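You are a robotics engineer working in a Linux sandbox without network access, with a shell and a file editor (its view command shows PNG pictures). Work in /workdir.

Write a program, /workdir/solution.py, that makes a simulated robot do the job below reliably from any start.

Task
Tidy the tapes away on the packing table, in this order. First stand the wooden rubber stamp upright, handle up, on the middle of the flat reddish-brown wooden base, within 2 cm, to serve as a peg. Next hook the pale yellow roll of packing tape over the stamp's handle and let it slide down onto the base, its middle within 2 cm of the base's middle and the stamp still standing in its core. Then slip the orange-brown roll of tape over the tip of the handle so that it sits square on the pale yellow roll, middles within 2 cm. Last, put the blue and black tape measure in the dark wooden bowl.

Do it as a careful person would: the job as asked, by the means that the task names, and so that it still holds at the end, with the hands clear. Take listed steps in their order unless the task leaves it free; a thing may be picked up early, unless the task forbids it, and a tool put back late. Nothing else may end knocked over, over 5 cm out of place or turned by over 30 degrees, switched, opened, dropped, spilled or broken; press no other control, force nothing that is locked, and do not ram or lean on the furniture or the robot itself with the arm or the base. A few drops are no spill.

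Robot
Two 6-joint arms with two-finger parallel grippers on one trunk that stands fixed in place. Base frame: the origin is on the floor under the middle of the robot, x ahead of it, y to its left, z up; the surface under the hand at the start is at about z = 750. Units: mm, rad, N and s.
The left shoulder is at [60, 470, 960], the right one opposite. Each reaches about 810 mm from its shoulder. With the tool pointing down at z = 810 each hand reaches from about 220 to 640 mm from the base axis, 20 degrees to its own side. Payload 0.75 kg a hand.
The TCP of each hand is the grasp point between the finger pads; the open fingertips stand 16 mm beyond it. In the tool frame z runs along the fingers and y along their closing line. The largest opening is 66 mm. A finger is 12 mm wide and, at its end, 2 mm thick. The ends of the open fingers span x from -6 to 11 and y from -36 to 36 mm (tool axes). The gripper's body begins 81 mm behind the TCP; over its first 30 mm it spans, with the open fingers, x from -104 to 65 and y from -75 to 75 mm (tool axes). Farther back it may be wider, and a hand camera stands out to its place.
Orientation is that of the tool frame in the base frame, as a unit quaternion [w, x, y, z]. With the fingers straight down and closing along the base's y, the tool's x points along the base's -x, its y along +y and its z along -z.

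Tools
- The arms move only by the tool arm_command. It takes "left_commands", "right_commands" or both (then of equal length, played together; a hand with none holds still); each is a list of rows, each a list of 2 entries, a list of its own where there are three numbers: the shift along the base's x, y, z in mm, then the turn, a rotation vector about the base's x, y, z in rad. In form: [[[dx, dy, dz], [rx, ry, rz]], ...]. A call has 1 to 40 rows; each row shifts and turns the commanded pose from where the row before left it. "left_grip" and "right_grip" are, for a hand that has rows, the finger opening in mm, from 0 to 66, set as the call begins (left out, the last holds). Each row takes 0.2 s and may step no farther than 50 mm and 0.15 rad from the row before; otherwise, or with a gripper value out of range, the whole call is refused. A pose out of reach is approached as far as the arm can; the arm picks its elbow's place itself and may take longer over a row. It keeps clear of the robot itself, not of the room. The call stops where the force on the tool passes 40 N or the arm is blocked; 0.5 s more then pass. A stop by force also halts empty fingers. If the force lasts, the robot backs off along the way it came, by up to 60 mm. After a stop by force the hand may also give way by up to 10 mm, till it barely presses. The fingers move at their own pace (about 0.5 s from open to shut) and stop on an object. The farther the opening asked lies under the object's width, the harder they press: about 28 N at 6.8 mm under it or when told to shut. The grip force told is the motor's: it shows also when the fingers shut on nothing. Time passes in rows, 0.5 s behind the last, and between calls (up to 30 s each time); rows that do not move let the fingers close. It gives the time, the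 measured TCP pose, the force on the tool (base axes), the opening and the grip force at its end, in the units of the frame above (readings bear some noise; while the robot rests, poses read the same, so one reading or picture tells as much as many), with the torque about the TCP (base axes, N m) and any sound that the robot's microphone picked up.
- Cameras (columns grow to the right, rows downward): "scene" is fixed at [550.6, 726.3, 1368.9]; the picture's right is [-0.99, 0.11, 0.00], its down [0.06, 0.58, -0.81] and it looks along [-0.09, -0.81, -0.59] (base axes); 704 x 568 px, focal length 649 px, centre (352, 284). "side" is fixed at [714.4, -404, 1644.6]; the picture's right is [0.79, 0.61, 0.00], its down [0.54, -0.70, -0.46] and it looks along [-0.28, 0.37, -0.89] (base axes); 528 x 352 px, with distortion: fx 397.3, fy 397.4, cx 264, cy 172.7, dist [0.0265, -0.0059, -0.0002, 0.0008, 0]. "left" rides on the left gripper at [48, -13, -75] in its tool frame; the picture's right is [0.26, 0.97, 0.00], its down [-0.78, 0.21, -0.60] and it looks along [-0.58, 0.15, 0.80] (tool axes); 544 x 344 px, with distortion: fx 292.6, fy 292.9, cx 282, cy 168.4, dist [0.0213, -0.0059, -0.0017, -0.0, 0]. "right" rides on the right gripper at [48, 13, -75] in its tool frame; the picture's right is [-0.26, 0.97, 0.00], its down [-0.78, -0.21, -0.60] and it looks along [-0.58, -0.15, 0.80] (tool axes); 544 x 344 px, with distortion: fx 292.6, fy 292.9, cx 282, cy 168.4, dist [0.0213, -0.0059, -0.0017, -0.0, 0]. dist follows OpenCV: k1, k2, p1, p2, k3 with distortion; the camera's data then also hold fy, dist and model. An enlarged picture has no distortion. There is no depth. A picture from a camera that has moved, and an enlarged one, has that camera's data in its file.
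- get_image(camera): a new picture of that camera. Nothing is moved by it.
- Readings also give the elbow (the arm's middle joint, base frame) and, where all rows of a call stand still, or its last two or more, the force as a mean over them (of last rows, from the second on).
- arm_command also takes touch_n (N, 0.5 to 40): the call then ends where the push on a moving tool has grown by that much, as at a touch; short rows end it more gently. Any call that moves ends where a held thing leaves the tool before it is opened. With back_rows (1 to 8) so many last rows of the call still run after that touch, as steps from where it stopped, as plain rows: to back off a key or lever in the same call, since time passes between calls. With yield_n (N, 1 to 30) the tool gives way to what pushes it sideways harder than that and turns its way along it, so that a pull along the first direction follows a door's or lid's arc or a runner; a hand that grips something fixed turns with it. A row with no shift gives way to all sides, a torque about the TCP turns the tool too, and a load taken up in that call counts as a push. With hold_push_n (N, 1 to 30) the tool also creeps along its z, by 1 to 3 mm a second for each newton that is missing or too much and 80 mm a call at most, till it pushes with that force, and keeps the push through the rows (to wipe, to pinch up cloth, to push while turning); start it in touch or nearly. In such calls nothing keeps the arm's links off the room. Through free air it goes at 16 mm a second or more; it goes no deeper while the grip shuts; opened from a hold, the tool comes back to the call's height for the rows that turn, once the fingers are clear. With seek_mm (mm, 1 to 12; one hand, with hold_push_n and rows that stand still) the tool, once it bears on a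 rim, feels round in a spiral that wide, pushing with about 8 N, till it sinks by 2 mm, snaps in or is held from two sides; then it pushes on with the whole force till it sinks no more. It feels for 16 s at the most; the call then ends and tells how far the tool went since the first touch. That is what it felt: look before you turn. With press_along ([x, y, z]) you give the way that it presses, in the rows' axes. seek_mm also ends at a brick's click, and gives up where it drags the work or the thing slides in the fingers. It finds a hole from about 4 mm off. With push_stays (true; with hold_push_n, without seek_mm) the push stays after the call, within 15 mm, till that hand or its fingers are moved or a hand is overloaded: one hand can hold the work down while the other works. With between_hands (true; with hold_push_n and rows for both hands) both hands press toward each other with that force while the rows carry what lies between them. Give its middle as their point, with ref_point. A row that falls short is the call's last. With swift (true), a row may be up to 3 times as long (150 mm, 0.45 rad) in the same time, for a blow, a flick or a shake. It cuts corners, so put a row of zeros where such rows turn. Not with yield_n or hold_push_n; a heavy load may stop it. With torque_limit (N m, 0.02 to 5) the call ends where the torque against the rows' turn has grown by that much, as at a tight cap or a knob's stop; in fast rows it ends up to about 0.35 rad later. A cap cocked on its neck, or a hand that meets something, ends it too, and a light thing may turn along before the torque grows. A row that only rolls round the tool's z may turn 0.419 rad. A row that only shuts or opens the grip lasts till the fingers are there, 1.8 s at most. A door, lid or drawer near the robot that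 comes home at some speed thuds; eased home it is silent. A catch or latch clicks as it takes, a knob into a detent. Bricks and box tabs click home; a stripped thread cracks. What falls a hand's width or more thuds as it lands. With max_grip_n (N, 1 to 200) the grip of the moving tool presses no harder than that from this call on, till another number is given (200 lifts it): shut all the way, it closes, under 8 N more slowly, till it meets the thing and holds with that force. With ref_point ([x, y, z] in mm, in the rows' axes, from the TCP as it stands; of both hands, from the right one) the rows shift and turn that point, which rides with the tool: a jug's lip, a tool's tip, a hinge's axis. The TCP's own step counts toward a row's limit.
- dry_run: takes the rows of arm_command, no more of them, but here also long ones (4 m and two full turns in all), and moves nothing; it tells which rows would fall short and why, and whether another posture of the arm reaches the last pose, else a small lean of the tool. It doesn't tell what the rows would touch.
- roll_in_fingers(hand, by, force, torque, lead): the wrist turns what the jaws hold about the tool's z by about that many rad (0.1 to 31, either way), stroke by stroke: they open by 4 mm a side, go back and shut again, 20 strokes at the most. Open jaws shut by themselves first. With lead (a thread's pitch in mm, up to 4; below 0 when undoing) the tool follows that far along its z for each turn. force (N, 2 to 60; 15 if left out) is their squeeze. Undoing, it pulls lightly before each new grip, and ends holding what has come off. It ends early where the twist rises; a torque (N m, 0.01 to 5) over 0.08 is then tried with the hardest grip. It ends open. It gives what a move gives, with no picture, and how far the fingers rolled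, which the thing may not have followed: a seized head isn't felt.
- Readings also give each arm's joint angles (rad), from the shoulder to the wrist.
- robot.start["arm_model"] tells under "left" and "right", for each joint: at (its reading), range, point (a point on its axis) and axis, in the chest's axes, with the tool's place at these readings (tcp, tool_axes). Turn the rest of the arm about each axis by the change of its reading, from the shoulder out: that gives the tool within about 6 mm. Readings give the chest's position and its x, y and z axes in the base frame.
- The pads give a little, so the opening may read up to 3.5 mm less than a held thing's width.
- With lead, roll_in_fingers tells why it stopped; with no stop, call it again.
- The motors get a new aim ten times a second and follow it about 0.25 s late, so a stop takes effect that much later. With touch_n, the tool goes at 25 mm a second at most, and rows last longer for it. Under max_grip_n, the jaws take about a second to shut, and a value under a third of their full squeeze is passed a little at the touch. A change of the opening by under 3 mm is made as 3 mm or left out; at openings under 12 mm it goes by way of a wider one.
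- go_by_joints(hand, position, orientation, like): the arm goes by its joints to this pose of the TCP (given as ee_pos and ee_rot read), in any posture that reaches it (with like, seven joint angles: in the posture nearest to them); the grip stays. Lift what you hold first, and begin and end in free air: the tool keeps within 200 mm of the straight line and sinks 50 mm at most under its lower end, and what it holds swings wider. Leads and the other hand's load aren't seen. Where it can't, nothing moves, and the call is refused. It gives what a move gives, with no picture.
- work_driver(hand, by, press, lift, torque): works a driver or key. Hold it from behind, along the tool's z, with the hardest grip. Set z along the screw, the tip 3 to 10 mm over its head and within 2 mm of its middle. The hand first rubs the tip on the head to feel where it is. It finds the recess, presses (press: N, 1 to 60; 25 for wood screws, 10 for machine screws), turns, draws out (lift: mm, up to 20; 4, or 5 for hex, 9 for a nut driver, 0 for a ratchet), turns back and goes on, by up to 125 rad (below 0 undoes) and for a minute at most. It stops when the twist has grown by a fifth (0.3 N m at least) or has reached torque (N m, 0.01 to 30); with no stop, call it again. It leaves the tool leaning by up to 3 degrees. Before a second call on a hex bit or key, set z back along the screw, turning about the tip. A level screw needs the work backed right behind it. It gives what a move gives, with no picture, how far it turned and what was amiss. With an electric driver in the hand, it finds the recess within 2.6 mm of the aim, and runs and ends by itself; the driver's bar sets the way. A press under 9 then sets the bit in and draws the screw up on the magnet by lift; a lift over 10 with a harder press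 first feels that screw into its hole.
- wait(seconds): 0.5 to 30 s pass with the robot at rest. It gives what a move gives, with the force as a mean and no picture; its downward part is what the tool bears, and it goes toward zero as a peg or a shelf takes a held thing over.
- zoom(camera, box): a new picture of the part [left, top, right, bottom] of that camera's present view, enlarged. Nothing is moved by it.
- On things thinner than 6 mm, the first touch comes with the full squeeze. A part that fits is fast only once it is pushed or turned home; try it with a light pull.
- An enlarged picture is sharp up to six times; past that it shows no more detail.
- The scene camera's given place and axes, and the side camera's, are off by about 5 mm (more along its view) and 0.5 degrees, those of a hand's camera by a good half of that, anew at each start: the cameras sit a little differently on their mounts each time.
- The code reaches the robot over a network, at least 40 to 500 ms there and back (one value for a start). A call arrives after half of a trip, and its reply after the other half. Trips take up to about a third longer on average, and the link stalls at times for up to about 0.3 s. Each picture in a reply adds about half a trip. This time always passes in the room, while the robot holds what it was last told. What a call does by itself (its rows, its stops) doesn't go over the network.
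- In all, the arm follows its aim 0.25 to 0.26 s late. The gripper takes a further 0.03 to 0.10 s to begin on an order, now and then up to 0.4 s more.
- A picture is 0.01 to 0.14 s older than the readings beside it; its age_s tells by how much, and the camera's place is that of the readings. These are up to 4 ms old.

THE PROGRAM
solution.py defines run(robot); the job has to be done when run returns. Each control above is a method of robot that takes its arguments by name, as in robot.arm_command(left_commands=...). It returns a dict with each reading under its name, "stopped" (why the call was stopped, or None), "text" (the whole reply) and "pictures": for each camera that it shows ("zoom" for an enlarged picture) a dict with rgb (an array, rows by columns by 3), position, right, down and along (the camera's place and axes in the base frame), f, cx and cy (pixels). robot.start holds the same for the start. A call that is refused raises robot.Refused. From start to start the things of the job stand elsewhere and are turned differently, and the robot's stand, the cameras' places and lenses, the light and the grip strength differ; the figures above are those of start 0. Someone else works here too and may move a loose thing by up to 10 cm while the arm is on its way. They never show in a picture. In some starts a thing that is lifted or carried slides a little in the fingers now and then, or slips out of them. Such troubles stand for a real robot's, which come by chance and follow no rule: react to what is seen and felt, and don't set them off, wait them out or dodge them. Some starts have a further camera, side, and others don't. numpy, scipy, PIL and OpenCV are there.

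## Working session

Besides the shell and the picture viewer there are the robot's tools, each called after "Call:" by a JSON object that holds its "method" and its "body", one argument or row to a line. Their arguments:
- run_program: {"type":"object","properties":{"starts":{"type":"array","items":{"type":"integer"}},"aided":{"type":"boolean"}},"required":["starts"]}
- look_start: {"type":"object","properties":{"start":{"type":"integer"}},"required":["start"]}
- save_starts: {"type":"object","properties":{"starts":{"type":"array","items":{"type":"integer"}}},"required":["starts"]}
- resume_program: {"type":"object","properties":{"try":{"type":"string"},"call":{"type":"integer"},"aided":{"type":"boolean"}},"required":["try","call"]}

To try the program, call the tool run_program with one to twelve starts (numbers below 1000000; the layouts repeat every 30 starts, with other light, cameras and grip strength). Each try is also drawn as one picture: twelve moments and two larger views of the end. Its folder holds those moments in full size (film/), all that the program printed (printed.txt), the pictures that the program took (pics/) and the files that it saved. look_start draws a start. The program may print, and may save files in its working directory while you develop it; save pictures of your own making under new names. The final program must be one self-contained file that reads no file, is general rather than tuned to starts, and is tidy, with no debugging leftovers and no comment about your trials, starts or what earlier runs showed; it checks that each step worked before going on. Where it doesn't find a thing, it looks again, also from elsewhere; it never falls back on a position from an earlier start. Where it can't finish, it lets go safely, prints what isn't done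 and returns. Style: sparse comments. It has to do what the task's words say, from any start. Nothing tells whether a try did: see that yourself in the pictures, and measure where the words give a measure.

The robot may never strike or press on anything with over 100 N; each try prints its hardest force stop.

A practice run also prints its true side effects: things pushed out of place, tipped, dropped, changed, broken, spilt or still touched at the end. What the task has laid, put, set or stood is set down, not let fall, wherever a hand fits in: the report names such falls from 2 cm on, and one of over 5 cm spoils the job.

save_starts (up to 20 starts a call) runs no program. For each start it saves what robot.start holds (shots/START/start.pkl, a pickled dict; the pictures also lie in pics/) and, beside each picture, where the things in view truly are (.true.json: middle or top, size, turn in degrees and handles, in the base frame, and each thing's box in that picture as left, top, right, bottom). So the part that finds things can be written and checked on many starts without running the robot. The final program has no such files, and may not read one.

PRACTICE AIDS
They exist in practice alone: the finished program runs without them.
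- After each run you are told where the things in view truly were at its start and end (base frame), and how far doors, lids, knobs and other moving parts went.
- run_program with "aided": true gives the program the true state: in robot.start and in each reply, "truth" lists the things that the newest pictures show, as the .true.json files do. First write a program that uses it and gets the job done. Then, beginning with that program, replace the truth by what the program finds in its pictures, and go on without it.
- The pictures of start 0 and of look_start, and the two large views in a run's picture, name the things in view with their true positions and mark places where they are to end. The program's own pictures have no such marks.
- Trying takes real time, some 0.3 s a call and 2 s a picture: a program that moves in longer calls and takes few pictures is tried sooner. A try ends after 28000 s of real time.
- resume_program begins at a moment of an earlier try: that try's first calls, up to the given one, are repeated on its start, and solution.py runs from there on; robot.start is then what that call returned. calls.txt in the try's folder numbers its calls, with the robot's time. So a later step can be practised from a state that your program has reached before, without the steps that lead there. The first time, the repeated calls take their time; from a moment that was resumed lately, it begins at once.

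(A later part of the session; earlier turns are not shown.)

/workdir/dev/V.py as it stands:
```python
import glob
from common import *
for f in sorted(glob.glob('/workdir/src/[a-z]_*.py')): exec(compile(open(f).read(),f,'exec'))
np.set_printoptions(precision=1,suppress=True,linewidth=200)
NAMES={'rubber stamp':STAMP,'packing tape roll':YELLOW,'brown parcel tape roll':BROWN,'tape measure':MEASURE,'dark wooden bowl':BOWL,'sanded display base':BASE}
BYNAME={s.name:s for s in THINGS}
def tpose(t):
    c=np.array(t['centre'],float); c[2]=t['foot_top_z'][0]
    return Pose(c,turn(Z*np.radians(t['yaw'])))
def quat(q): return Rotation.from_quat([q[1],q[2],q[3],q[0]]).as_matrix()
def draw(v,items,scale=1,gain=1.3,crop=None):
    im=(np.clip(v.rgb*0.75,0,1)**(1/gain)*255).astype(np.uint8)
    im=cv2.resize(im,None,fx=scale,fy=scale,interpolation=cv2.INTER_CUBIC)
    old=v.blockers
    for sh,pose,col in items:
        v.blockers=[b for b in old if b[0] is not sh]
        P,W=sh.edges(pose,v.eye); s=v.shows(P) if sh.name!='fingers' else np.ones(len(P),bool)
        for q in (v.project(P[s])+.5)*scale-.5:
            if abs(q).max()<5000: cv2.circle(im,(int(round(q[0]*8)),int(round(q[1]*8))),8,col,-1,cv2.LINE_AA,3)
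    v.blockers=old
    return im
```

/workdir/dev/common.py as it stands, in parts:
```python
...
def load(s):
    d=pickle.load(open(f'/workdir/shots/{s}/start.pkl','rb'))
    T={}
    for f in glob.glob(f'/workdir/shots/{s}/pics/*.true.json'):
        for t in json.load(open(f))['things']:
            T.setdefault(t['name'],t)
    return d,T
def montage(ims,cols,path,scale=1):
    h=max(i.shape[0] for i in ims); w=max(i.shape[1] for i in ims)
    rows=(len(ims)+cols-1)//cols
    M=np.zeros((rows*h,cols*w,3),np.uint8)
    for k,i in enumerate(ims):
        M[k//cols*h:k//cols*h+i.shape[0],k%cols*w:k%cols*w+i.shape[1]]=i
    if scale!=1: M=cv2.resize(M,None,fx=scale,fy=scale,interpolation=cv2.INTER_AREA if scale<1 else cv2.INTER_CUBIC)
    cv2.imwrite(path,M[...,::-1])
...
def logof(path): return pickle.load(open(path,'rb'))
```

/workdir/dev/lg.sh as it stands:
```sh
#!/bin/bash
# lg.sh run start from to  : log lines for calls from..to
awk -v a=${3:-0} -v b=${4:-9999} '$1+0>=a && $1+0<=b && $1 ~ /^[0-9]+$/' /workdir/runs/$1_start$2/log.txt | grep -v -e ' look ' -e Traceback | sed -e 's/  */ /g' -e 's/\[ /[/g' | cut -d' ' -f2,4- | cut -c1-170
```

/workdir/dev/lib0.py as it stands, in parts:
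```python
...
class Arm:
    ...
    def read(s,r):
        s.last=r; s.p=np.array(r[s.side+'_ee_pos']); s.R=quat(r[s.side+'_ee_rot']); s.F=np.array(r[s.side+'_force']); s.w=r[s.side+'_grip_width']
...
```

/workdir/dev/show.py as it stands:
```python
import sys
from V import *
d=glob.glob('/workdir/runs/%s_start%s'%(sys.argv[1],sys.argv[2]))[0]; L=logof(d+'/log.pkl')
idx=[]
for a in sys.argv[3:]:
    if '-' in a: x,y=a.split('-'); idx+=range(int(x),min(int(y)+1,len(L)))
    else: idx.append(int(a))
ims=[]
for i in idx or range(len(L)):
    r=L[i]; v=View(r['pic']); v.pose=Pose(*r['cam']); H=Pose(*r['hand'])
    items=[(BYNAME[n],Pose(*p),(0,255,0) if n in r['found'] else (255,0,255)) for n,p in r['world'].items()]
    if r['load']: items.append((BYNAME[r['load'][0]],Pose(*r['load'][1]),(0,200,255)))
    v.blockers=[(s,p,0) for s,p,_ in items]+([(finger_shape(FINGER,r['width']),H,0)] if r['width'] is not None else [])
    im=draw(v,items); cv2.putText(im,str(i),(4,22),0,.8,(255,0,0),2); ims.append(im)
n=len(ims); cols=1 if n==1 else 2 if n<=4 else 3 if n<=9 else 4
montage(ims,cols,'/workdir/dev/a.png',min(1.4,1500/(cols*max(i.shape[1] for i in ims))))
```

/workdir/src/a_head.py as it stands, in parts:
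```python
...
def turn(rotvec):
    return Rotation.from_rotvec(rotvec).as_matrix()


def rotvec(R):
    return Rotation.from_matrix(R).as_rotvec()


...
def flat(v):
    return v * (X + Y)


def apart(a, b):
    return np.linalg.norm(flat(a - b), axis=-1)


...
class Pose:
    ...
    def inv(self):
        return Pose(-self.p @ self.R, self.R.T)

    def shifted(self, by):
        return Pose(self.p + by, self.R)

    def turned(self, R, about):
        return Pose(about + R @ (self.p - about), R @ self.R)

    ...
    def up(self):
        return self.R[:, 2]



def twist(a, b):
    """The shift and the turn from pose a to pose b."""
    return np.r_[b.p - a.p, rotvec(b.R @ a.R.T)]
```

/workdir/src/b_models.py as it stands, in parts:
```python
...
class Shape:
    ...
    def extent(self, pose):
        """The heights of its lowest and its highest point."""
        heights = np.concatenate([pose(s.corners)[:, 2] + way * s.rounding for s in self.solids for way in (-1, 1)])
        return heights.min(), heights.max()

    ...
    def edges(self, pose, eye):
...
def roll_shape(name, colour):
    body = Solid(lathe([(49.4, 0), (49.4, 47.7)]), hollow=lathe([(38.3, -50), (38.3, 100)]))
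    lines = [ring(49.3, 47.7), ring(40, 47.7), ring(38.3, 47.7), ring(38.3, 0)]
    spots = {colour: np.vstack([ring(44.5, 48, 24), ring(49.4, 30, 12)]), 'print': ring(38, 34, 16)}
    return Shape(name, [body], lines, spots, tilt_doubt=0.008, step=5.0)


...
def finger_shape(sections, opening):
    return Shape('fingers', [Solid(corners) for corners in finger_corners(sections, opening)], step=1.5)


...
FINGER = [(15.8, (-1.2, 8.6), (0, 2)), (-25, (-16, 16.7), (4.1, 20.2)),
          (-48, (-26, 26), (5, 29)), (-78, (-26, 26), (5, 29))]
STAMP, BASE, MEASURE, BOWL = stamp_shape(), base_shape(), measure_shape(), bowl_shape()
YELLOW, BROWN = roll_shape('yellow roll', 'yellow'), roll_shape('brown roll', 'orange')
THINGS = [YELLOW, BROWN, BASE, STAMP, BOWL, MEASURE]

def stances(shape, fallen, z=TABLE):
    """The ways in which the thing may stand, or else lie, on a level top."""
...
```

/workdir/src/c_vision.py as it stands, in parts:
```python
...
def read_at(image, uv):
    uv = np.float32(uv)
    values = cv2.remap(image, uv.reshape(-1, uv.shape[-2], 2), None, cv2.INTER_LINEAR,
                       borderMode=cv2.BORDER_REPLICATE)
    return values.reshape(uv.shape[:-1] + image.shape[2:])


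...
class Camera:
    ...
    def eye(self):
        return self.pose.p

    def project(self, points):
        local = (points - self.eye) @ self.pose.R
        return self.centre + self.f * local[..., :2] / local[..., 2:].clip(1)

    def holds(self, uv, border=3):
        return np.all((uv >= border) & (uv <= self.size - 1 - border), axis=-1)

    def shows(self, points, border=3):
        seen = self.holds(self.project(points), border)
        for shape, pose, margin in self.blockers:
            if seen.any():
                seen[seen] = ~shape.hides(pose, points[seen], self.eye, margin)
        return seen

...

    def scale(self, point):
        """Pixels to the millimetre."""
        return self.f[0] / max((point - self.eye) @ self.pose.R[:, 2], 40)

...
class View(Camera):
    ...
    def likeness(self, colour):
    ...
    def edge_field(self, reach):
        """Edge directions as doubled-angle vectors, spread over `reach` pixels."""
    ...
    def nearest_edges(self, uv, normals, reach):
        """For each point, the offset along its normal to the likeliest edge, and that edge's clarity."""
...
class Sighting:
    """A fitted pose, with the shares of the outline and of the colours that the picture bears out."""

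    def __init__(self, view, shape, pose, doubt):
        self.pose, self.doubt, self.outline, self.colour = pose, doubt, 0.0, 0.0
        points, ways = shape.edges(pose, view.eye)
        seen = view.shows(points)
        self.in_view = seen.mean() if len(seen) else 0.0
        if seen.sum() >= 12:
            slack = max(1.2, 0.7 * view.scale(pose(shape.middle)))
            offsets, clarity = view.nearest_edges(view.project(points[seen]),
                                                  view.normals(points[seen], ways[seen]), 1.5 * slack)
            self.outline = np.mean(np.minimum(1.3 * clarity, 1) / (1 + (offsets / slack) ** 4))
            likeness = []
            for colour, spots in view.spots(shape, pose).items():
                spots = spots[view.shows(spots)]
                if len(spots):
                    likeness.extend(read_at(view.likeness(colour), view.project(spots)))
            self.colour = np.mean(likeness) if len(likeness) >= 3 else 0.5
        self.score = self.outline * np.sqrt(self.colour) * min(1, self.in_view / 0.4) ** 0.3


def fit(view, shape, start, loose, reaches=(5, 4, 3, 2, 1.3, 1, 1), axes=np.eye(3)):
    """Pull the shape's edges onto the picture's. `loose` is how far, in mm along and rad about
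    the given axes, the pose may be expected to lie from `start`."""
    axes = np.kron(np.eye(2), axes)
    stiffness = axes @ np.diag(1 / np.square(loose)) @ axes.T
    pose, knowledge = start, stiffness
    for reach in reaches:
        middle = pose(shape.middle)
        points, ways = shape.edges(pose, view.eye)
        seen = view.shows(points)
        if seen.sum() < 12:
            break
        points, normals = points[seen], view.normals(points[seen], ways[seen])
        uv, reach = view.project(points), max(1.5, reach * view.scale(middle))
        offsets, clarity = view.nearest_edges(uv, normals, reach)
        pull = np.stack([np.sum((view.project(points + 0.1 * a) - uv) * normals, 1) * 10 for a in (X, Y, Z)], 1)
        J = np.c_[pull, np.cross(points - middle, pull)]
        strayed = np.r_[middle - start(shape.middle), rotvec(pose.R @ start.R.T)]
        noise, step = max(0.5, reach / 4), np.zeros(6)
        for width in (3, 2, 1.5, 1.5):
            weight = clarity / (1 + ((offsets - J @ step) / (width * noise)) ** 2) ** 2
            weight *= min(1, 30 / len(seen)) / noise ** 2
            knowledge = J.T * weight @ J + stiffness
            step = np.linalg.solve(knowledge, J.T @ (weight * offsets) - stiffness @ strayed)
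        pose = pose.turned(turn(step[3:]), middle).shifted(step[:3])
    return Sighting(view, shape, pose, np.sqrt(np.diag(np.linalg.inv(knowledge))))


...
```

View /workdir/start0/pics/000_scene.png

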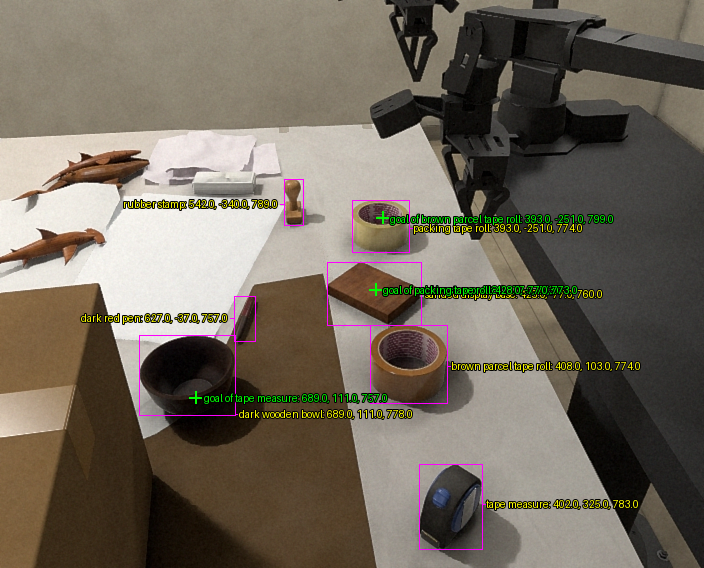

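```bash
cd /workdir/dev; python show.py 012 0 0-11; cp a.png b.png; python show.py 012 0 12-30; ./lg.sh 012 0 | grep -v '^[0-9]* [lr] ' | head -90
```

```text
0 survey
0 world yello [393 -266 774] brown [407 95 774] base [428 -88 760] stamp [545 -355 789] bowl [692 104 778] tape [401 319 784]
0 pick stamp
0 park left
2 find right stamp
4 #0 stamp 0.88/0.85/1.00 | tilt [1.2 1.5] off [4.4 -18. 0.6]
7 #1 stamp 0.79/0.83/0.76 | tilt [1.2 1.6] off [3.1 -16.3 0.1]
10 TRUE stamp [543, -340, 816] yaw 90 tilt 0 foot 777
11 #2 | tilt [1.2 1.6] off [3.1 -16.3 0.1]
11 load [6.2 0.1 26.3] tilt 0.6 mid [546. -354.7 816.3] 0.92/0.76/0.86
11 place right
11 find right base
12 TRUE stamp [543, -340, 853] yaw 90 tilt 0 foot 814
13 TRUE stamp [387, -35, 859] yaw 117 tilt 0 foot 819
14 TRUE stamp [382, -32, 853] yaw 118 tilt 1 foot 814
15 #3 base 0.97/0.90/0.43 | tilt [1.4 1.4] off [-0.3 -15.3 2.7]
15 load [6.3 0.2 25.8] tilt 0.3 mid [379.8 -43.5 852.5] 0.88/0.79/0.86
15 REL stamp dist 66 err [0.7 2.9 -0.3] true tilt 1
16 TRUE stamp [431, -76, 830] yaw 117 tilt 1 foot 790
17 TRUE stamp [431, -76, 823] yaw 117 tilt 0 foot 784
18 TRUE stamp [431, -75, 821] yaw 117 tilt 0 foot 782
19 #4 base 0.97/0.92/0.28 | tilt [1.4 1.5] off [1.6 -13. 2.6]
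19 load [6.5 0.2 25.6] tilt 0.2 mid [430.7 -84.9 821.6] 0.87/0.85/0.87
19 REL stamp dist 4 err [1.1 -0.2 0.7] true tilt 0
20 TRUE stamp [428, -78, 819] yaw 117 tilt 1 foot 779
21 TRUE stamp [429, -77, 809] yaw 117 tilt 1 foot 770
25 find right stamp
27 #5 base 0.96/0.88/0.54 stamp 0.80/0.93/1.00 | tilt [1.6 1.4] off [3.5 -14.2 1.9]
27 world yello [393 -266 774] brown [407 95 774] base [429 -87 760] bowl [692 104 778] tape [401 319 784] stamp [429 -86 809]
27 pick yellow roll
27 park left
28 find right yellow roll
31 #6 yello 0.83/0.98/1.00 | tilt [1.6 1.6] off [4.9 -16.3 0.2]
34 #7 yello 0.88/0.92/0.33 base 0.93/0.93/0.40 stamp 0.78/0.90/0.79 | tilt [1.5 1.4] off [0.2 -14.3 1.3]
36 TRUE yellow roll [395, -249, 774] yaw 11 tilt 0 foot 750
37 TRUE yellow roll [393, -251, 800] yaw 11 tilt 1 foot 775
38 #8 | tilt [1.5 1.4] off [0.2 -14.3 1.3]
38 load [5.4 43.9 17.6] tilt 2.4 mid [392.5 -267.7 801.7] 0.89/0.52/0.16
38 place right
38 find right stamp
39 TRUE yellow roll [395, -249, 886] yaw 10 tilt 5 foot 857
40 TRUE yellow roll [399, -135, 885] yaw -33 tilt 6 foot 854
41 #9 stamp 0.84/0.86/0.77 | tilt [1.3 1.6] off [-1.7 -15.7 2.4]
41 load [5.4 44.3 19.1] tilt 2.8 mid [391.5 -150.2 894.3] 0.63/0.66/0.17
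41 REL yello dist 67 err [-1.8 1.2 9.3] true tilt 6
42 TRUE yellow roll [430, -75, 886] yaw -32 tilt 4 foot 857
43 TRUE yellow roll [428, -75, 879] yaw -32 tilt 3 foot 852
44 TRUE yellow roll [426, -75, 812] yaw -33 tilt 4 foot 784
45 #10 stamp 0.89/0.31/0.52 | tilt [1. 1.7] off [-5. -14.4 2.9]
45 load [6.2 45. 22.2] tilt 1.1 mid [415. -89.2 817.3] 0.81/0.64/0.17
45 REL yello dist 6 err [1.4 2.8 5.3] true tilt 4
46 TRUE yellow roll [432, -76, 813] yaw -35 tilt 3 foot 785
47 TRUE stamp [447, -70, 810] yaw 110 tilt 32 foot 768
47 TRUE yellow roll [432, -73, 794] yaw -35 tilt 0 foot 770
49 TRUE stamp [446, -68, 810] yaw 111 tilt 32 foot 768
51 find right yellow roll
54 #11 base 0.95/0.81/0.33 yello 0.74/0.87/0.82 | tilt [1.4 1. ] off [-4.7 -18.1 1.3]
54 world brown [407 95 774] base [421 -90 760] bowl [692 104 778] tape [401 319 784] stamp [421 -90 809] yello [424 -86 794]
54 pick brown roll
54 park left
55 find right brown roll
58 #12 brown 0.81/0.81/0.88 | tilt [1.7 0.3] off [5.8 -16.6 3.1]
61 #13 brown 0.93/0.89/0.36 | tilt [2. 0.5] off [3.1 -11.1 2.6]
64 TRUE brown roll [409, 101, 774] yaw -48 tilt 0 foot 750
65 TRUE brown roll [409, 100, 799] yaw -48 tilt 0 foot 775
66 #14 | tilt [2. 0.5] off [3.1 -11.1 2.6]
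66 load [8.1 43.2 14.7] tilt 0.2 mid [407.1 92.5 798.7] 0.87/0.38/0.19
66 place right
66 find right yellow roll
67 TRUE brown roll [410, 101, 894] yaw -48 tilt 1 foot 869
68 TRUE brown roll [320, -72, 898] yaw -5 tilt 3 foot 871
69 #15 yello 0.71/0.71/0.60 | tilt [2.6 1.1] off [-7.2 -18.8 2.3]
69 load [7.9 42.7 15.3] tilt 2.0 mid [311. -89.1 897.4] 0.78/0.50/0.20
69 REL brown dist 113 err [0.1 4.1 -0.4] true tilt 3
70 TRUE brown roll [432, -70, 894] yaw -5 tilt 1 foot 870
71 TRUE brown roll [432, -69, 889] yaw -5 tilt 1 foot 864
72 TRUE stamp [437, -72, 811] yaw 111 tilt 18 foot 769
72 TRUE brown roll [431, -69, 854] yaw -5 tilt 1 foot 829
73 TRUE stamp [424, -77, 810] yaw 113 tilt 6 foot 770
73 #16 | tilt [2.6 1.1] off [-7.2 -18.8 2.3]
73 load [7.7 42.9 14.9] tilt 0.8 mid [422.7 -86.6 854.1] 0.88/0.56/0.20
74 TRUE stamp [428, -75, 809] yaw 113 tilt 0 foot 770
74 TRUE brown roll [434, -66, 842] yaw -5 tilt 0 foot 818
78 find right brown roll
80 #17 brown 0.86/0.94/0.82 | tilt [2.8 1.7] off [-3.6 -20.8 1.1]
80 world base [421 -90 760] bowl [692 104 778] tape [401 319 784] stamp [421 -90 809] yello [424 -86 794] brown [426 -84 842]
80 pick tape measure
80 park right
82 find left tape measure
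84 #18 tape 0.70/0.83/0.79 | tilt [0.1 -1. ] off [-14.5 -3.7 1.1]
```

View /workdir/dev/b.png

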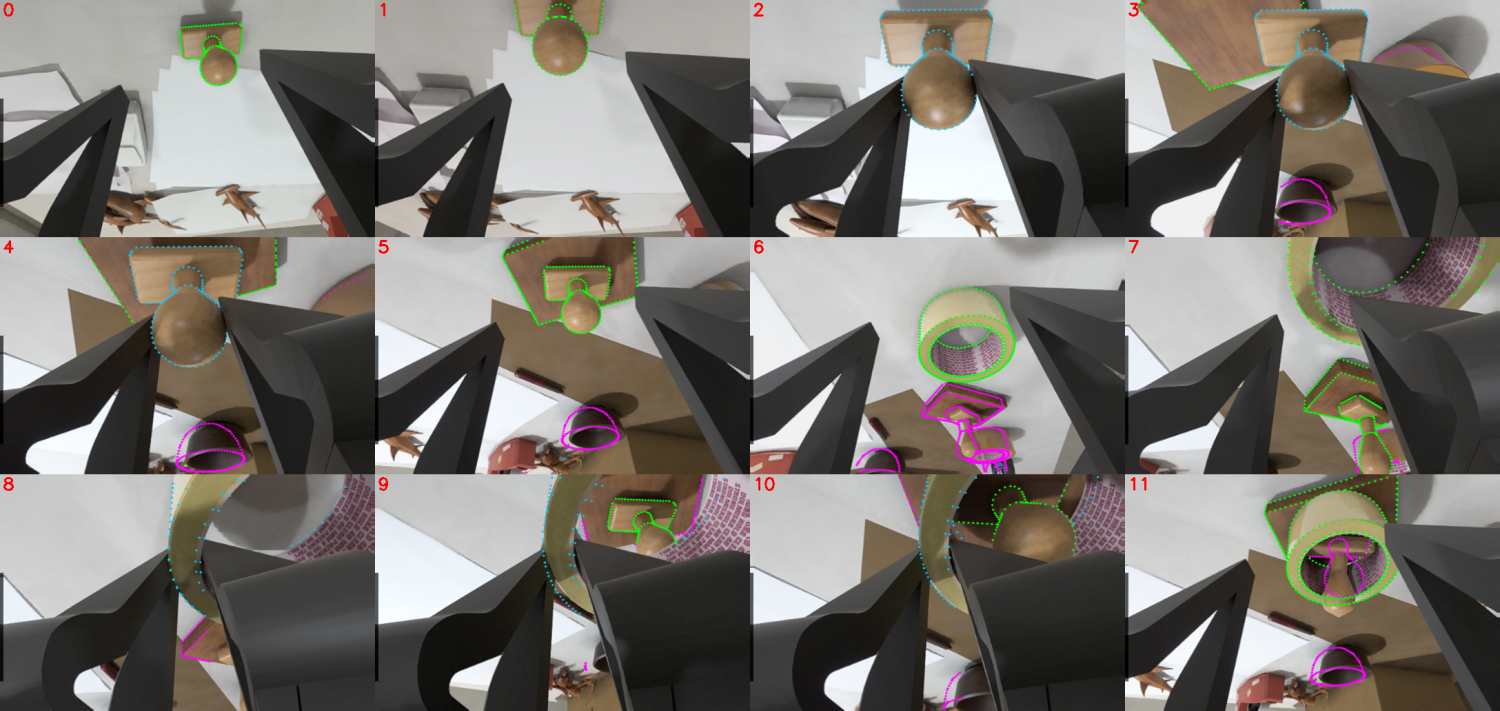

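View /workdir/dev/a.png

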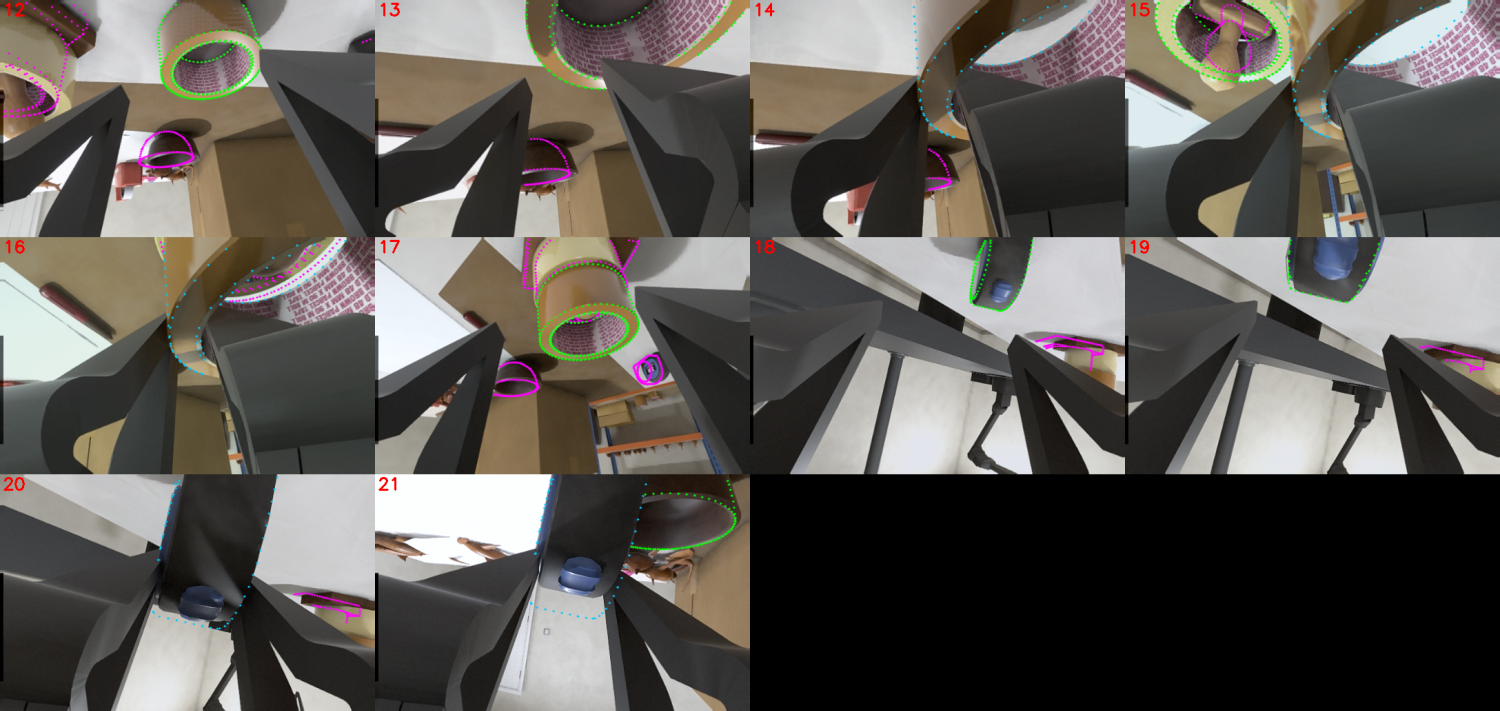

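```bash
cd /workdir; awk '$1>=43 && $1<=51' runs/012_start0/log.txt | cut -c1-200; sed -n 40,52p runs/012_start0/calls.txt | cut -c1-400; python - <<'E'
import pickle,numpy as np
L=pickle.load(open('/workdir/runs/012_start0/log.pkl','rb'))
np.set_printoptions(precision=2,suppress=True)
r=L[10]; print(r['hand']); print(r['truth']['stamp']); print(r['truth']['yellow roll'])
E
```

```text
 43    80     r 2 [ -3  -3 -11] -> [ 457.2 -102.3  906.1] F [3 2 5] w 11.6 
 43    80       TRUE yellow roll [428, -75, 879] yaw -32 tilt 3 foot 852
 44    82     r 8 [ -1  -1 -68] -> [ 454.3 -102.7  839.1] F [4 3 4] w 11.6 
 44    82       TRUE yellow roll [426, -75, 812] yaw -33 tilt 4 foot 784
 44    82 look right stamp
 45    82   #10 stamp 0.89/0.31/0.52 | tilt [1.  1.7] off [ -5.  -14.4   2.9]
 45    82      load [ 6.2 45.  22.2] tilt 1.1 mid [415.  -89.2 817.3] 0.81/0.64/0.17
 45    82      REL yello dist 6 err [1.4 2.8 5.3] true tilt 4
 46    84     r 2 [10  0  6] -> [ 460.8 -103.2  840.7] F [-15 -14  -1] w 11.0 
 46    84       TRUE yellow roll [432, -76, 813] yaw -35 tilt 3 foot 785
 47    86     r 7 [ -4   0 -34] -> [ 462.1 -100.9  820.2] F [ 6  4 16] w 11.0 
 47    86       TRUE stamp [447, -70, 810] yaw 110 tilt 32 foot 768
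 47    86       TRUE yellow roll [432, -73, 794] yaw -35 tilt 0 foot 770
 48    87     r 2 [ 2  2 10] -> [ 461.7 -100.9  820.6] F [3 3 5] w 11.0 
 49    88     r 3 [0 0 0] -> [ 461.6 -100.9  820.1] F [2 2 5] w 21.1 
 49    88       TRUE stamp [446, -68, 810] yaw 111 tilt 32 foot 768
 50    90     r 8 [ 4  5 82] -> [462.9 -97.9 876.3] F [ 2  3 -9] w 21.1 
 51    92     r 3 [0 0 0] -> [463.5 -97.4 878.5] F [ 4  4 -6] w 65.5 
 51    92 find right yellow roll
40 76.8 s arm_command
41 77.0 s get_image
42 78.8 s arm_command
43 79.9 s arm_command
44 82.2 s arm_command
45 82.3 s get_image
46 83.7 s arm_command
47 85.8 s arm_command
48 86.8 s arm_command
49 88.3 s arm_command
50 90.5 s arm_command
51 92.2 s arm_command
52 93.3 s arm_command
(array([ 449.28, -117.07,  841.98]), array([[-0.67, -0.73,  0.12],
       [-0.73,  0.68,  0.07],
       [-0.14, -0.04, -0.99]]))
{'name': 'rubber stamp', 'centre': [429.0, -77.0, 809.0], 'size': [62.0, 32.0, 78.0], 'yaw': 117.0, 'tilt': 0, 'foot_top_z': [770.0, 848.0], 'handles': [[429.0, -77.0, 831.0]]}
{'name': 'packing tape roll', 'centre': [426.0, -75.0, 812.0], 'size': [99.0, 98.0, 48.0], 'yaw': -33.0, 'tilt': 4, 'foot_top_z': [783.0, 840.0]}
```

```bash
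cd /workdir; cat > solution.py <<'E'
import numpy as np
def run(robot):
    def show(r):
        T={t['name']:t for t in r['truth']}
        s,y=T['rubber stamp'],T['packing tape roll']
        print(r['right_ee_pos'],np.round(r['right_force']).astype(int),'S',s['centre'],s['yaw'],s['tilt'],'Y',y['centre'],y['tilt'],y['foot_top_z'][0])
    show(robot.start)
    for i in range(8):
        r=robot.arm_command(right_commands=[[[-0.5,0,-4],[0,0,0]]]); show(r)
        if i in (2,4,7): robot.get_image(camera='right')
E
```

```text
(no output)
```

Call:
{"method": "resume_program", "body": {
  "try": "012_start0",
  "call": 46,
  "aided": true
}}

```text
start 0: the program ran to its end; ended at 91 s after 11 calls; force stops 0; side effects: packing tape is still touched; picture: runs/013_start0/film.png
truly, at the start (base frame, mm): rubber stamp middle [542.0, -340.0, 789.0], turned 90.0 degrees; sanded display base middle [428.0, -77.0, 760.0], turned 45.0 degrees; packing tape roll middle [393.0, -251.0, 774.0], turned 14.0 degrees; brown parcel tape roll middle [408.0, 103.0, 774.0], turned -49.0 degrees; tape measure middle [402.0, 325.0, 783.0], turned 43.0 degrees; wood bowl top [689.0, 111.0, 757.0], turned -4.0 degrees; dark red pen middle [627.0, -37.0, 757.0], turned 78.0 degrees; dark wooden bowl middle [689.0, 111.0, 778.0], turned -4.0 degrees
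truly, at the end (base frame, mm): rubber stamp middle [430.0, -71.0, 809.0], turned 119.0 degrees; sanded display base middle [428.0, -77.0, 760.0], turned 44.0 degrees; packing tape roll middle [432.0, -74.0, 794.0], turned -35.0 degrees; brown parcel tape roll middle [408.0, 103.0, 774.0], turned -49.0 degrees; tape measure middle [402.0, 325.0, 783.0], turned 43.0 degrees; wood bowl top [689.0, 111.0, 757.0], turned -4.0 degrees; dark red pen middle [627.0, -37.0, 757.0], turned 78.0 degrees; white wrapping sheet middle [747.0, -219.0, 751.0], its own corners [[817.0, -459.0, 751.0], [936.0, -56.0, 751.0], [677.0, 21.0, 752.0], [558.0, -382.0, 750.0]], 100% lying open; dark wooden bowl middle [689.0, 111.0, 778.0], turned -4.0 degrees; white wrapping sheet middle [756.0, -228.0, 751.0], its own corners [[836.0, -464.0, 751.0], [938.0, -57.0, 751.0], [676.0, 8.0, 751.0], [574.0, -399.0, 750.0]], 100% lying open; white wrapping sheet middle [765.0, -222.0, 750.0], its own corners [[855.0, -455.0, 750.0], [939.0, -43.0, 750.0], [675.0, 11.0, 750.0], [591.0, -401.0, 750.0]], 100% lying open; white wrapping sheet middle [772.0, -228.0, 750.0], its own corners [[872.0, -457.0, 750.0], [938.0, -42.0, 750.0], [672.0, 1.0, 750.0], [606.0, -414.0, 750.0]], 100% lying open; carving wrapped in paper middle [674.0, -464.0, 766.0], turned 174.0 degrees
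[460.5, -103.1, 840.8] [-15 -14  -1] S [429.0, -77.0, 809.0] 117.0 0 Y [432.0, -76.0, 813.0] 3 785.0
[461.1, -103.2, 839.9] [-9 -8  5] S [429.0, -77.0, 809.0] 117.0 0 Y [433.0, -76.0, 812.0] 3 784.0
[461.8, -102.5, 839.1] [-10  -9   5] S [428.0, -76.0, 809.0] 117.0 1 Y [433.0, -75.0, 812.0] 3 784.0
[462.3, -101.7, 837.5] [-3 -3  9] S [427.0, -73.0, 811.0] 117.0 5 Y [433.0, -74.0, 811.0] 3 784.0
[462.0, -99.5, 835.0] [ 2  4 10] S [424.0, -66.0, 815.0] 117.0 16 Y [433.0, -71.0, 809.0] 3 782.0
[460.7, -101.8, 824.4] [3 3 4] S [430.0, -71.0, 809.0] 119.0 0 Y [432.0, -74.0, 797.0] 2 771.0
[460.7, -102.2, 822.7] [1 1 8] S [430.0, -71.0, 809.0] 119.0 0 Y [432.0, -74.0, 795.0] 2 769.0
[461.5, -101.4, 821.3] [5 4 8] S [430.0, -71.0, 809.0] 119.0 0 Y [432.0, -74.0, 794.0] 1 770.0
[461.9, -101.2, 820.9] [ 3  3 13] S [430.0, -71.0, 809.0] 119.0 0 Y [432.0, -74.0, 794.0] 0 770.0
```

```bash
cd /workdir/dev; python - <<'E'
from V import *
ims=[]
for s in (17,2,3,4,1):
    L=logof('/workdir/runs/012_start%d/log.pkl'%s)
    k=0
    for i,r in enumerate(L):
        if r['load'] and 'roll' in r['load'][0] and k<3 and len(ims)<12:
            k+=1
            v=View(r['pic']); v.pose=Pose(*r['cam']); H=Pose(*r['hand'])
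            items=[(BYNAME[r['load'][0]],Pose(*r['load'][1]),(0,200,255))]
            v.blockers=[(finger_shape(FINGER,r['width']),H,0)]
            im=draw(v,items); cv2.putText(im,'%d:%d'%(s,i),(4,22),0,.8,(255,0,0),2); ims.append(im)
montage(ims,3,'a.png',0.85)
E
```

```text
(no output)
```

View /workdir/dev/a.png

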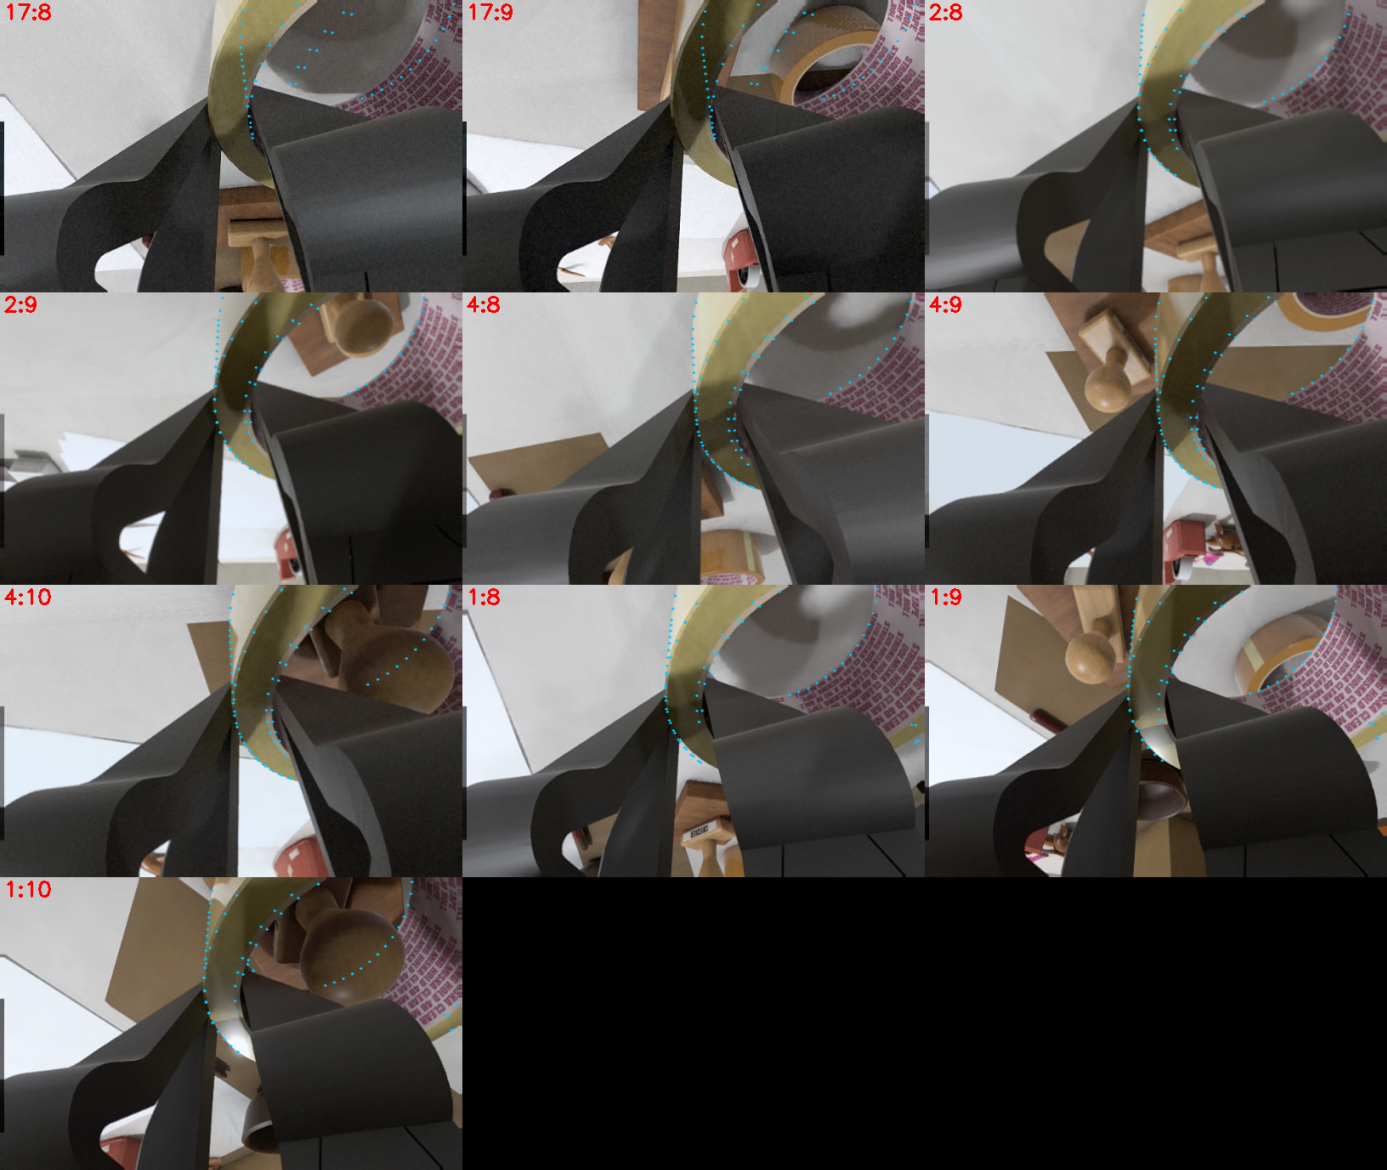

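```bash
cd /workdir/dev; python - <<'E'
from V import *
L=logof('/workdir/runs/012_start0/log.pkl')
ims=[]
for i,box in ((6,(230,120,460,270)),(13,(230,0,460,150)),(14,(200,40,430,190)),(20,(170,110,400,260))):
    v=View(L[i]['pic']); im=(np.clip(v.rgb*0.85,0,1)**(1/1.8)*255).astype(np.uint8)
    ims.append(cv2.resize(im[box[1]:box[3],box[0]:box[2]],None,fx=2.6,fy=2.6,interpolation=cv2.INTER_CUBIC))
montage(ims,2,'a.png',1)
E
```

```text
(no output)
```

View /workdir/dev/a.png

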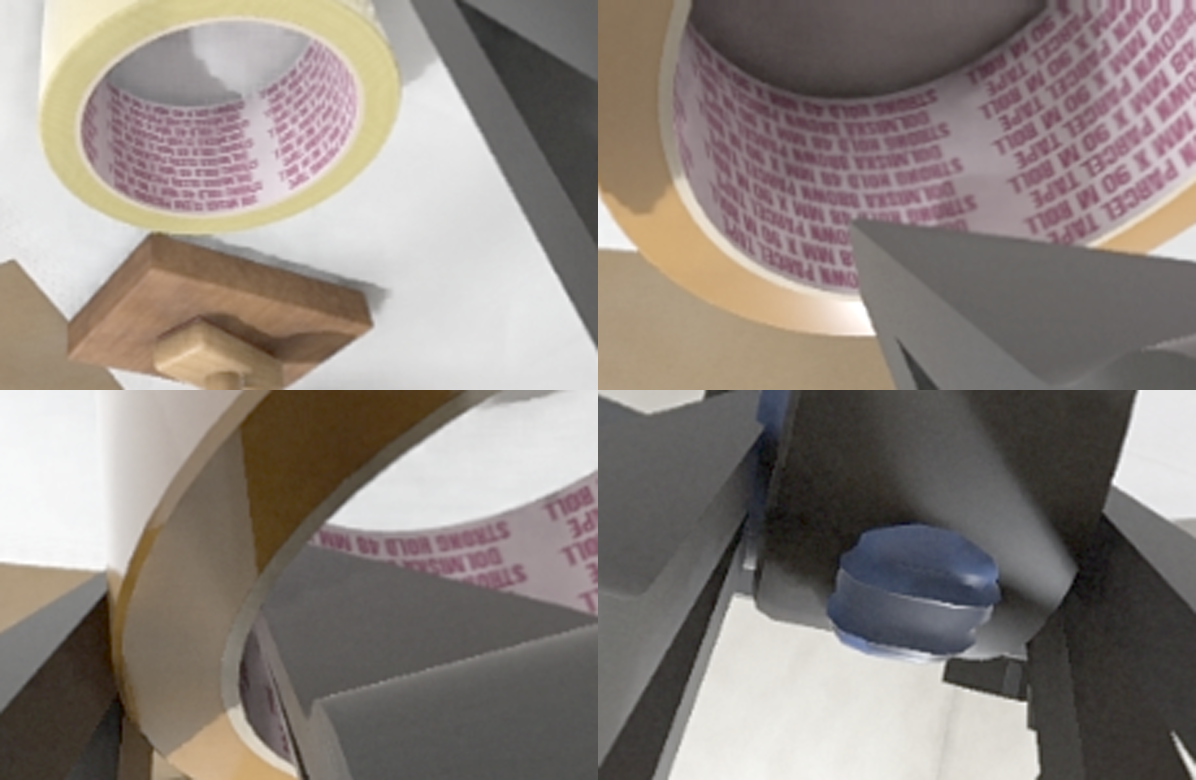

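```bash
cd /workdir; cp -r src src_v1; python - <<'E'
import re
p='src/a_head.py'; s=open(p).read()
s=s.replace('''        return self.R[:, 2]



def twist(a, b):
    """The shift and the turn from pose a to pose b."""
    return np.r_[b.p - a.p, rotvec(b.R @ a.R.T)]''','''        return self.R[:, 2]


def twist(a, b, point=(0, 0, 0)):
    """The shift of a point that rides along, and the turn, from pose a to pose b."""
    return np.r_[b(point) - a(point), rotvec(b.R @ a.R.T)]''')
open(p,'w').write(s)

p='src/b_models.py'; s=open(p).read()
s=s.replace("tilt_doubt=0.008, step=5.0)","tilt_doubt=0.008)")
i=s.index('THINGS = [')
s=s[:i]+'''THINGS = [BASE, BOWL, YELLOW, BROWN, STAMP, MEASURE]
ROLLS = YELLOW, BROWN
# How a thing may come to rest after a fall, as turns from upright.
TUMBLES = {STAMP: [0.55 * X, 1.56 * X, 1.89 * Y],
           MEASURE: [0.4 * X, -0.4 * X, 1.57 * X, -1.57 * X, 1.57 * Y, -1.57 * Y],
           YELLOW: [0.25 * X, 0.55 * X, 1.57 * X], BROWN: [0.25 * X, 0.55 * X, 1.57 * X]}
YAWS = np.radians(np.arange(0, 360, 15))


def resting(shape, R, point):
    """The pose, so turned, in which the thing's middle is over the point and its lowest part as high."""
    pose = Pose(R=R)
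    return pose.shifted(point - flat(pose(shape.middle)) - shape.extent(pose)[0] * Z)


def standing(shape, height):
    return [Pose(height * Z, turn(yaw * Z)) for yaw in YAWS if yaw < shape.yaw_period or yaw == 0]


def tumbled(shape, height):
    return [resting(shape, turn(yaw * Z) @ turn(tumble), height * Z)
            for tumble in TUMBLES.get(shape, []) for yaw in YAWS]
'''
open(p,'w').write(s)

p='src/c_vision.py'; s=open(p).read()
s=s.replace('''    def scale(self, point):''','''    def open_ground(self, height):
        """A picture of where the view of a level plane is free."""
        uv = np.stack(np.meshgrid(*(np.arange(4, n, 8) for n in self.size)), -1)
        rays = np.dstack([(uv - self.centre) / self.f, np.ones(uv.shape[:2])]) @ self.pose.R.T
        points = self.eye + rays * (height - self.eye[2]) / rays[..., 2:].clip(max=-0.05)
        return cv2.resize(np.float32(self.shows(points)), tuple(self.size))

    def scale(self, point):''')
i=s.index('def fit(')
s=s[:i]+'''def best_of(sightings):
    return max(filter(None, sightings), key=lambda seen: seen.score, default=None)


def fit(view, shape, start, loose, reaches=(5, 4, 3, 3, 2, 1.3, 1, 1), frame=None):
    """Pull the shape's edges onto the picture's. `loose` is how far, in mm along and rad about
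    the axes of the frame, the pose may be expected to lie from `start`."""
    frame = frame or Pose(start(shape.middle))
    pivot, axes = start.inv()(frame.p), np.kron(np.eye(2), frame.R)
    stiffness = axes @ np.diag(1 / np.square(loose)) @ axes.T
    pose, knowledge = start, stiffness
    for reach in reaches:
        points, ways = shape.edges(pose, view.eye)
        seen = view.shows(points)
        if seen.sum() < 12:
            break
        points, normals = points[seen], view.normals(points[seen], ways[seen])
        uv, reach = view.project(points), max(1.5, reach * view.scale(points.mean(0)))
        offsets, clarity = view.nearest_edges(uv, normals, reach)
        pull = np.stack([np.sum((view.project(points + 0.1 * a) - uv) * normals, 1) * 10 for a in (X, Y, Z)], 1)
        J = np.c_[pull, np.cross(points - pose(pivot), pull)]
        noise, step = max(0.5, reach / 4), np.zeros(6)
        for width in (3, 2, 1.5, 1.5):
            weight = clarity / (1 + ((offsets - J @ step) / (width * noise)) ** 2) ** 2
            weight *= min(1, 25 / len(points)) / noise ** 2
            knowledge = J.T * weight @ J + stiffness
            step = np.linalg.solve(knowledge, J.T @ (weight * offsets) - stiffness @ twist(start, pose, pivot))
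        pose = pose.turned(turn(step[3:]), pose(pivot)).shifted(step[:3])
    return Sighting(view, shape, pose, np.linalg.inv(knowledge))


def search(view, shape, stances, low, high, loose, keep=6):
    """The best sighting of the shape in one of these stances, its middle between two corners."""
    grid = np.stack(np.meshgrid(*(np.arange(a, b + 1, 4.0) for a, b in zip(low[:2], high[:2])), [0.0]), -1)
    height = stances[0](shape.middle)[2] * Z
    free = view.open_ground(height[2])
    tiles = [grid[i:i + 24, j:j + 24].reshape(-1, 3)
             for i in range(0, grid.shape[0], 24) for j in range(0, grid.shape[1], 24)]

    def match(values, uv):
        shown = read_at(free, uv) * view.holds(uv)
        return np.sum(values * shown, 1) / (0.8 * shown.sum(1) + 0.2 * shown.shape[1])

    guesses = []
    for tile in tiles:
        tile = tile[view.holds(view.project(tile + height), -35 * view.scale(tile.mean(0) + height))]
        if len(tile) == 0:
            continue
        here = tile.mean(0)
        field = view.edge_field(float(np.clip(2 ** round(np.log2(2.5 * view.scale(here + height))), 1, 8)))
        for stance in stances:
            pose = stance.shifted(here - flat(stance(shape.middle)))
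            shifts = (tile - here)[:, None]
            spots = {c: view.project(p + shifts) for c, p in view.spots(shape, pose).items() if len(p)}
            colour = match(np.hstack([read_at(view.likeness(c), uv) for c, uv in spots.items()]),
                           np.hstack(list(spots.values())))
            if colour.max() < 0.1:
                break
            shifts, colour = shifts[colour > 0.6 * colour.max()], colour[colour > 0.6 * colour.max()]
            points, ways = shape.edges(pose, view.eye)
            nx, ny = view.normals(points, ways).T
            uv = view.project(points + shifts)
            score = match(np.sum(read_at(field, uv) * np.c_[nx * nx - ny * ny, 2 * nx * ny], 2), uv) * np.sqrt(colour)
            for _ in range(2):
                shift = shifts[score.argmax(), 0]
                guesses.append((score.max(), pose.shifted(shift)))
                score[apart(shifts[:, 0], shift) < 10] = -1
    chosen = []
    for _, pose in sorted(guesses, key=lambda guess: -guess[0]):
        if len(chosen) < keep and sum(apart(pose.p, other.p) < 20 for other in chosen) <= keep / 2:
            chosen.append(pose)
    return best_of(fit(view, shape, pose, loose) for pose in chosen)
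'''
s=s.replace('''    """A fitted pose, with the shares of the outline and of the colours that the picture bears out."""''','''    """A fitted pose and its covariance, with the shares of outline and colour that the picture bears out."""''')
s=s.replace("slack = max(1.2, 0.7 * view.scale(pose(shape.middle)))","slack = max(1.2, 0.7 * view.scale(points[seen].mean(0)))")
open(p,'w').write(s)
E
cd dev; cat > t14.py <<'E'
# button geometry of the tape measure
from V import *
L=logof('/workdir/runs/012_start0/log.pkl')
S=[]
for s in (0,2,3,4,17):
    for r in logof('/workdir/runs/012_start%d/log.pkl'%s):
        if 'tape measure' in r['found']:
            v=View(r['pic']); v.pose=Pose(*r['cam']); S.append((v,Pose(*r['world']['tape measure']),s))
print(len(S),[s for _,_,s in S])
import pickle
for s in range(40):
    st=pickle.load(open('/workdir/shots/%d/start.pkl'%s,'rb'))
    import json
    for cam in ('left',):
        f=glob.glob('/workdir/shots/%d/pics/*%s.true.json'%(s,cam))
        T=json.load(open(f[0])); T=T if isinstance(T,list) else T.get('things',T)
        for t in T:
            if t['name']=='tape measure':
                v=View(st['pictures'][cam]); P=tpose(t)
                g=search(v,MEASURE,[P],P.p-25,P.p+25,[30,30,10,.06,.06,.2])
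                if g and g.score>0.6 and g.in_view>0.8: S.append((v,g.pose,s))
print(len(S))
ims=[]
for v,P,s in S[:12]:
    c=v.project(P(np.array([20,0,60.]))); k=v.scale(P.p+60*Z); sc=7/k
    im=draw(v,[(MEASURE,P,(0,255,0))],scale=sc,gain=1.8); c=((c+.5)*sc).astype(int)
    im=cv2.copyMakeBorder(im,300,300,300,300,0); c+=300
    ims.append(im[c[1]-150:c[1]+150,c[0]-150:c[0]+150])
montage(ims,4,'a.png',1)
E
python t14.py
```

```text
2 [0, 0]
23
```

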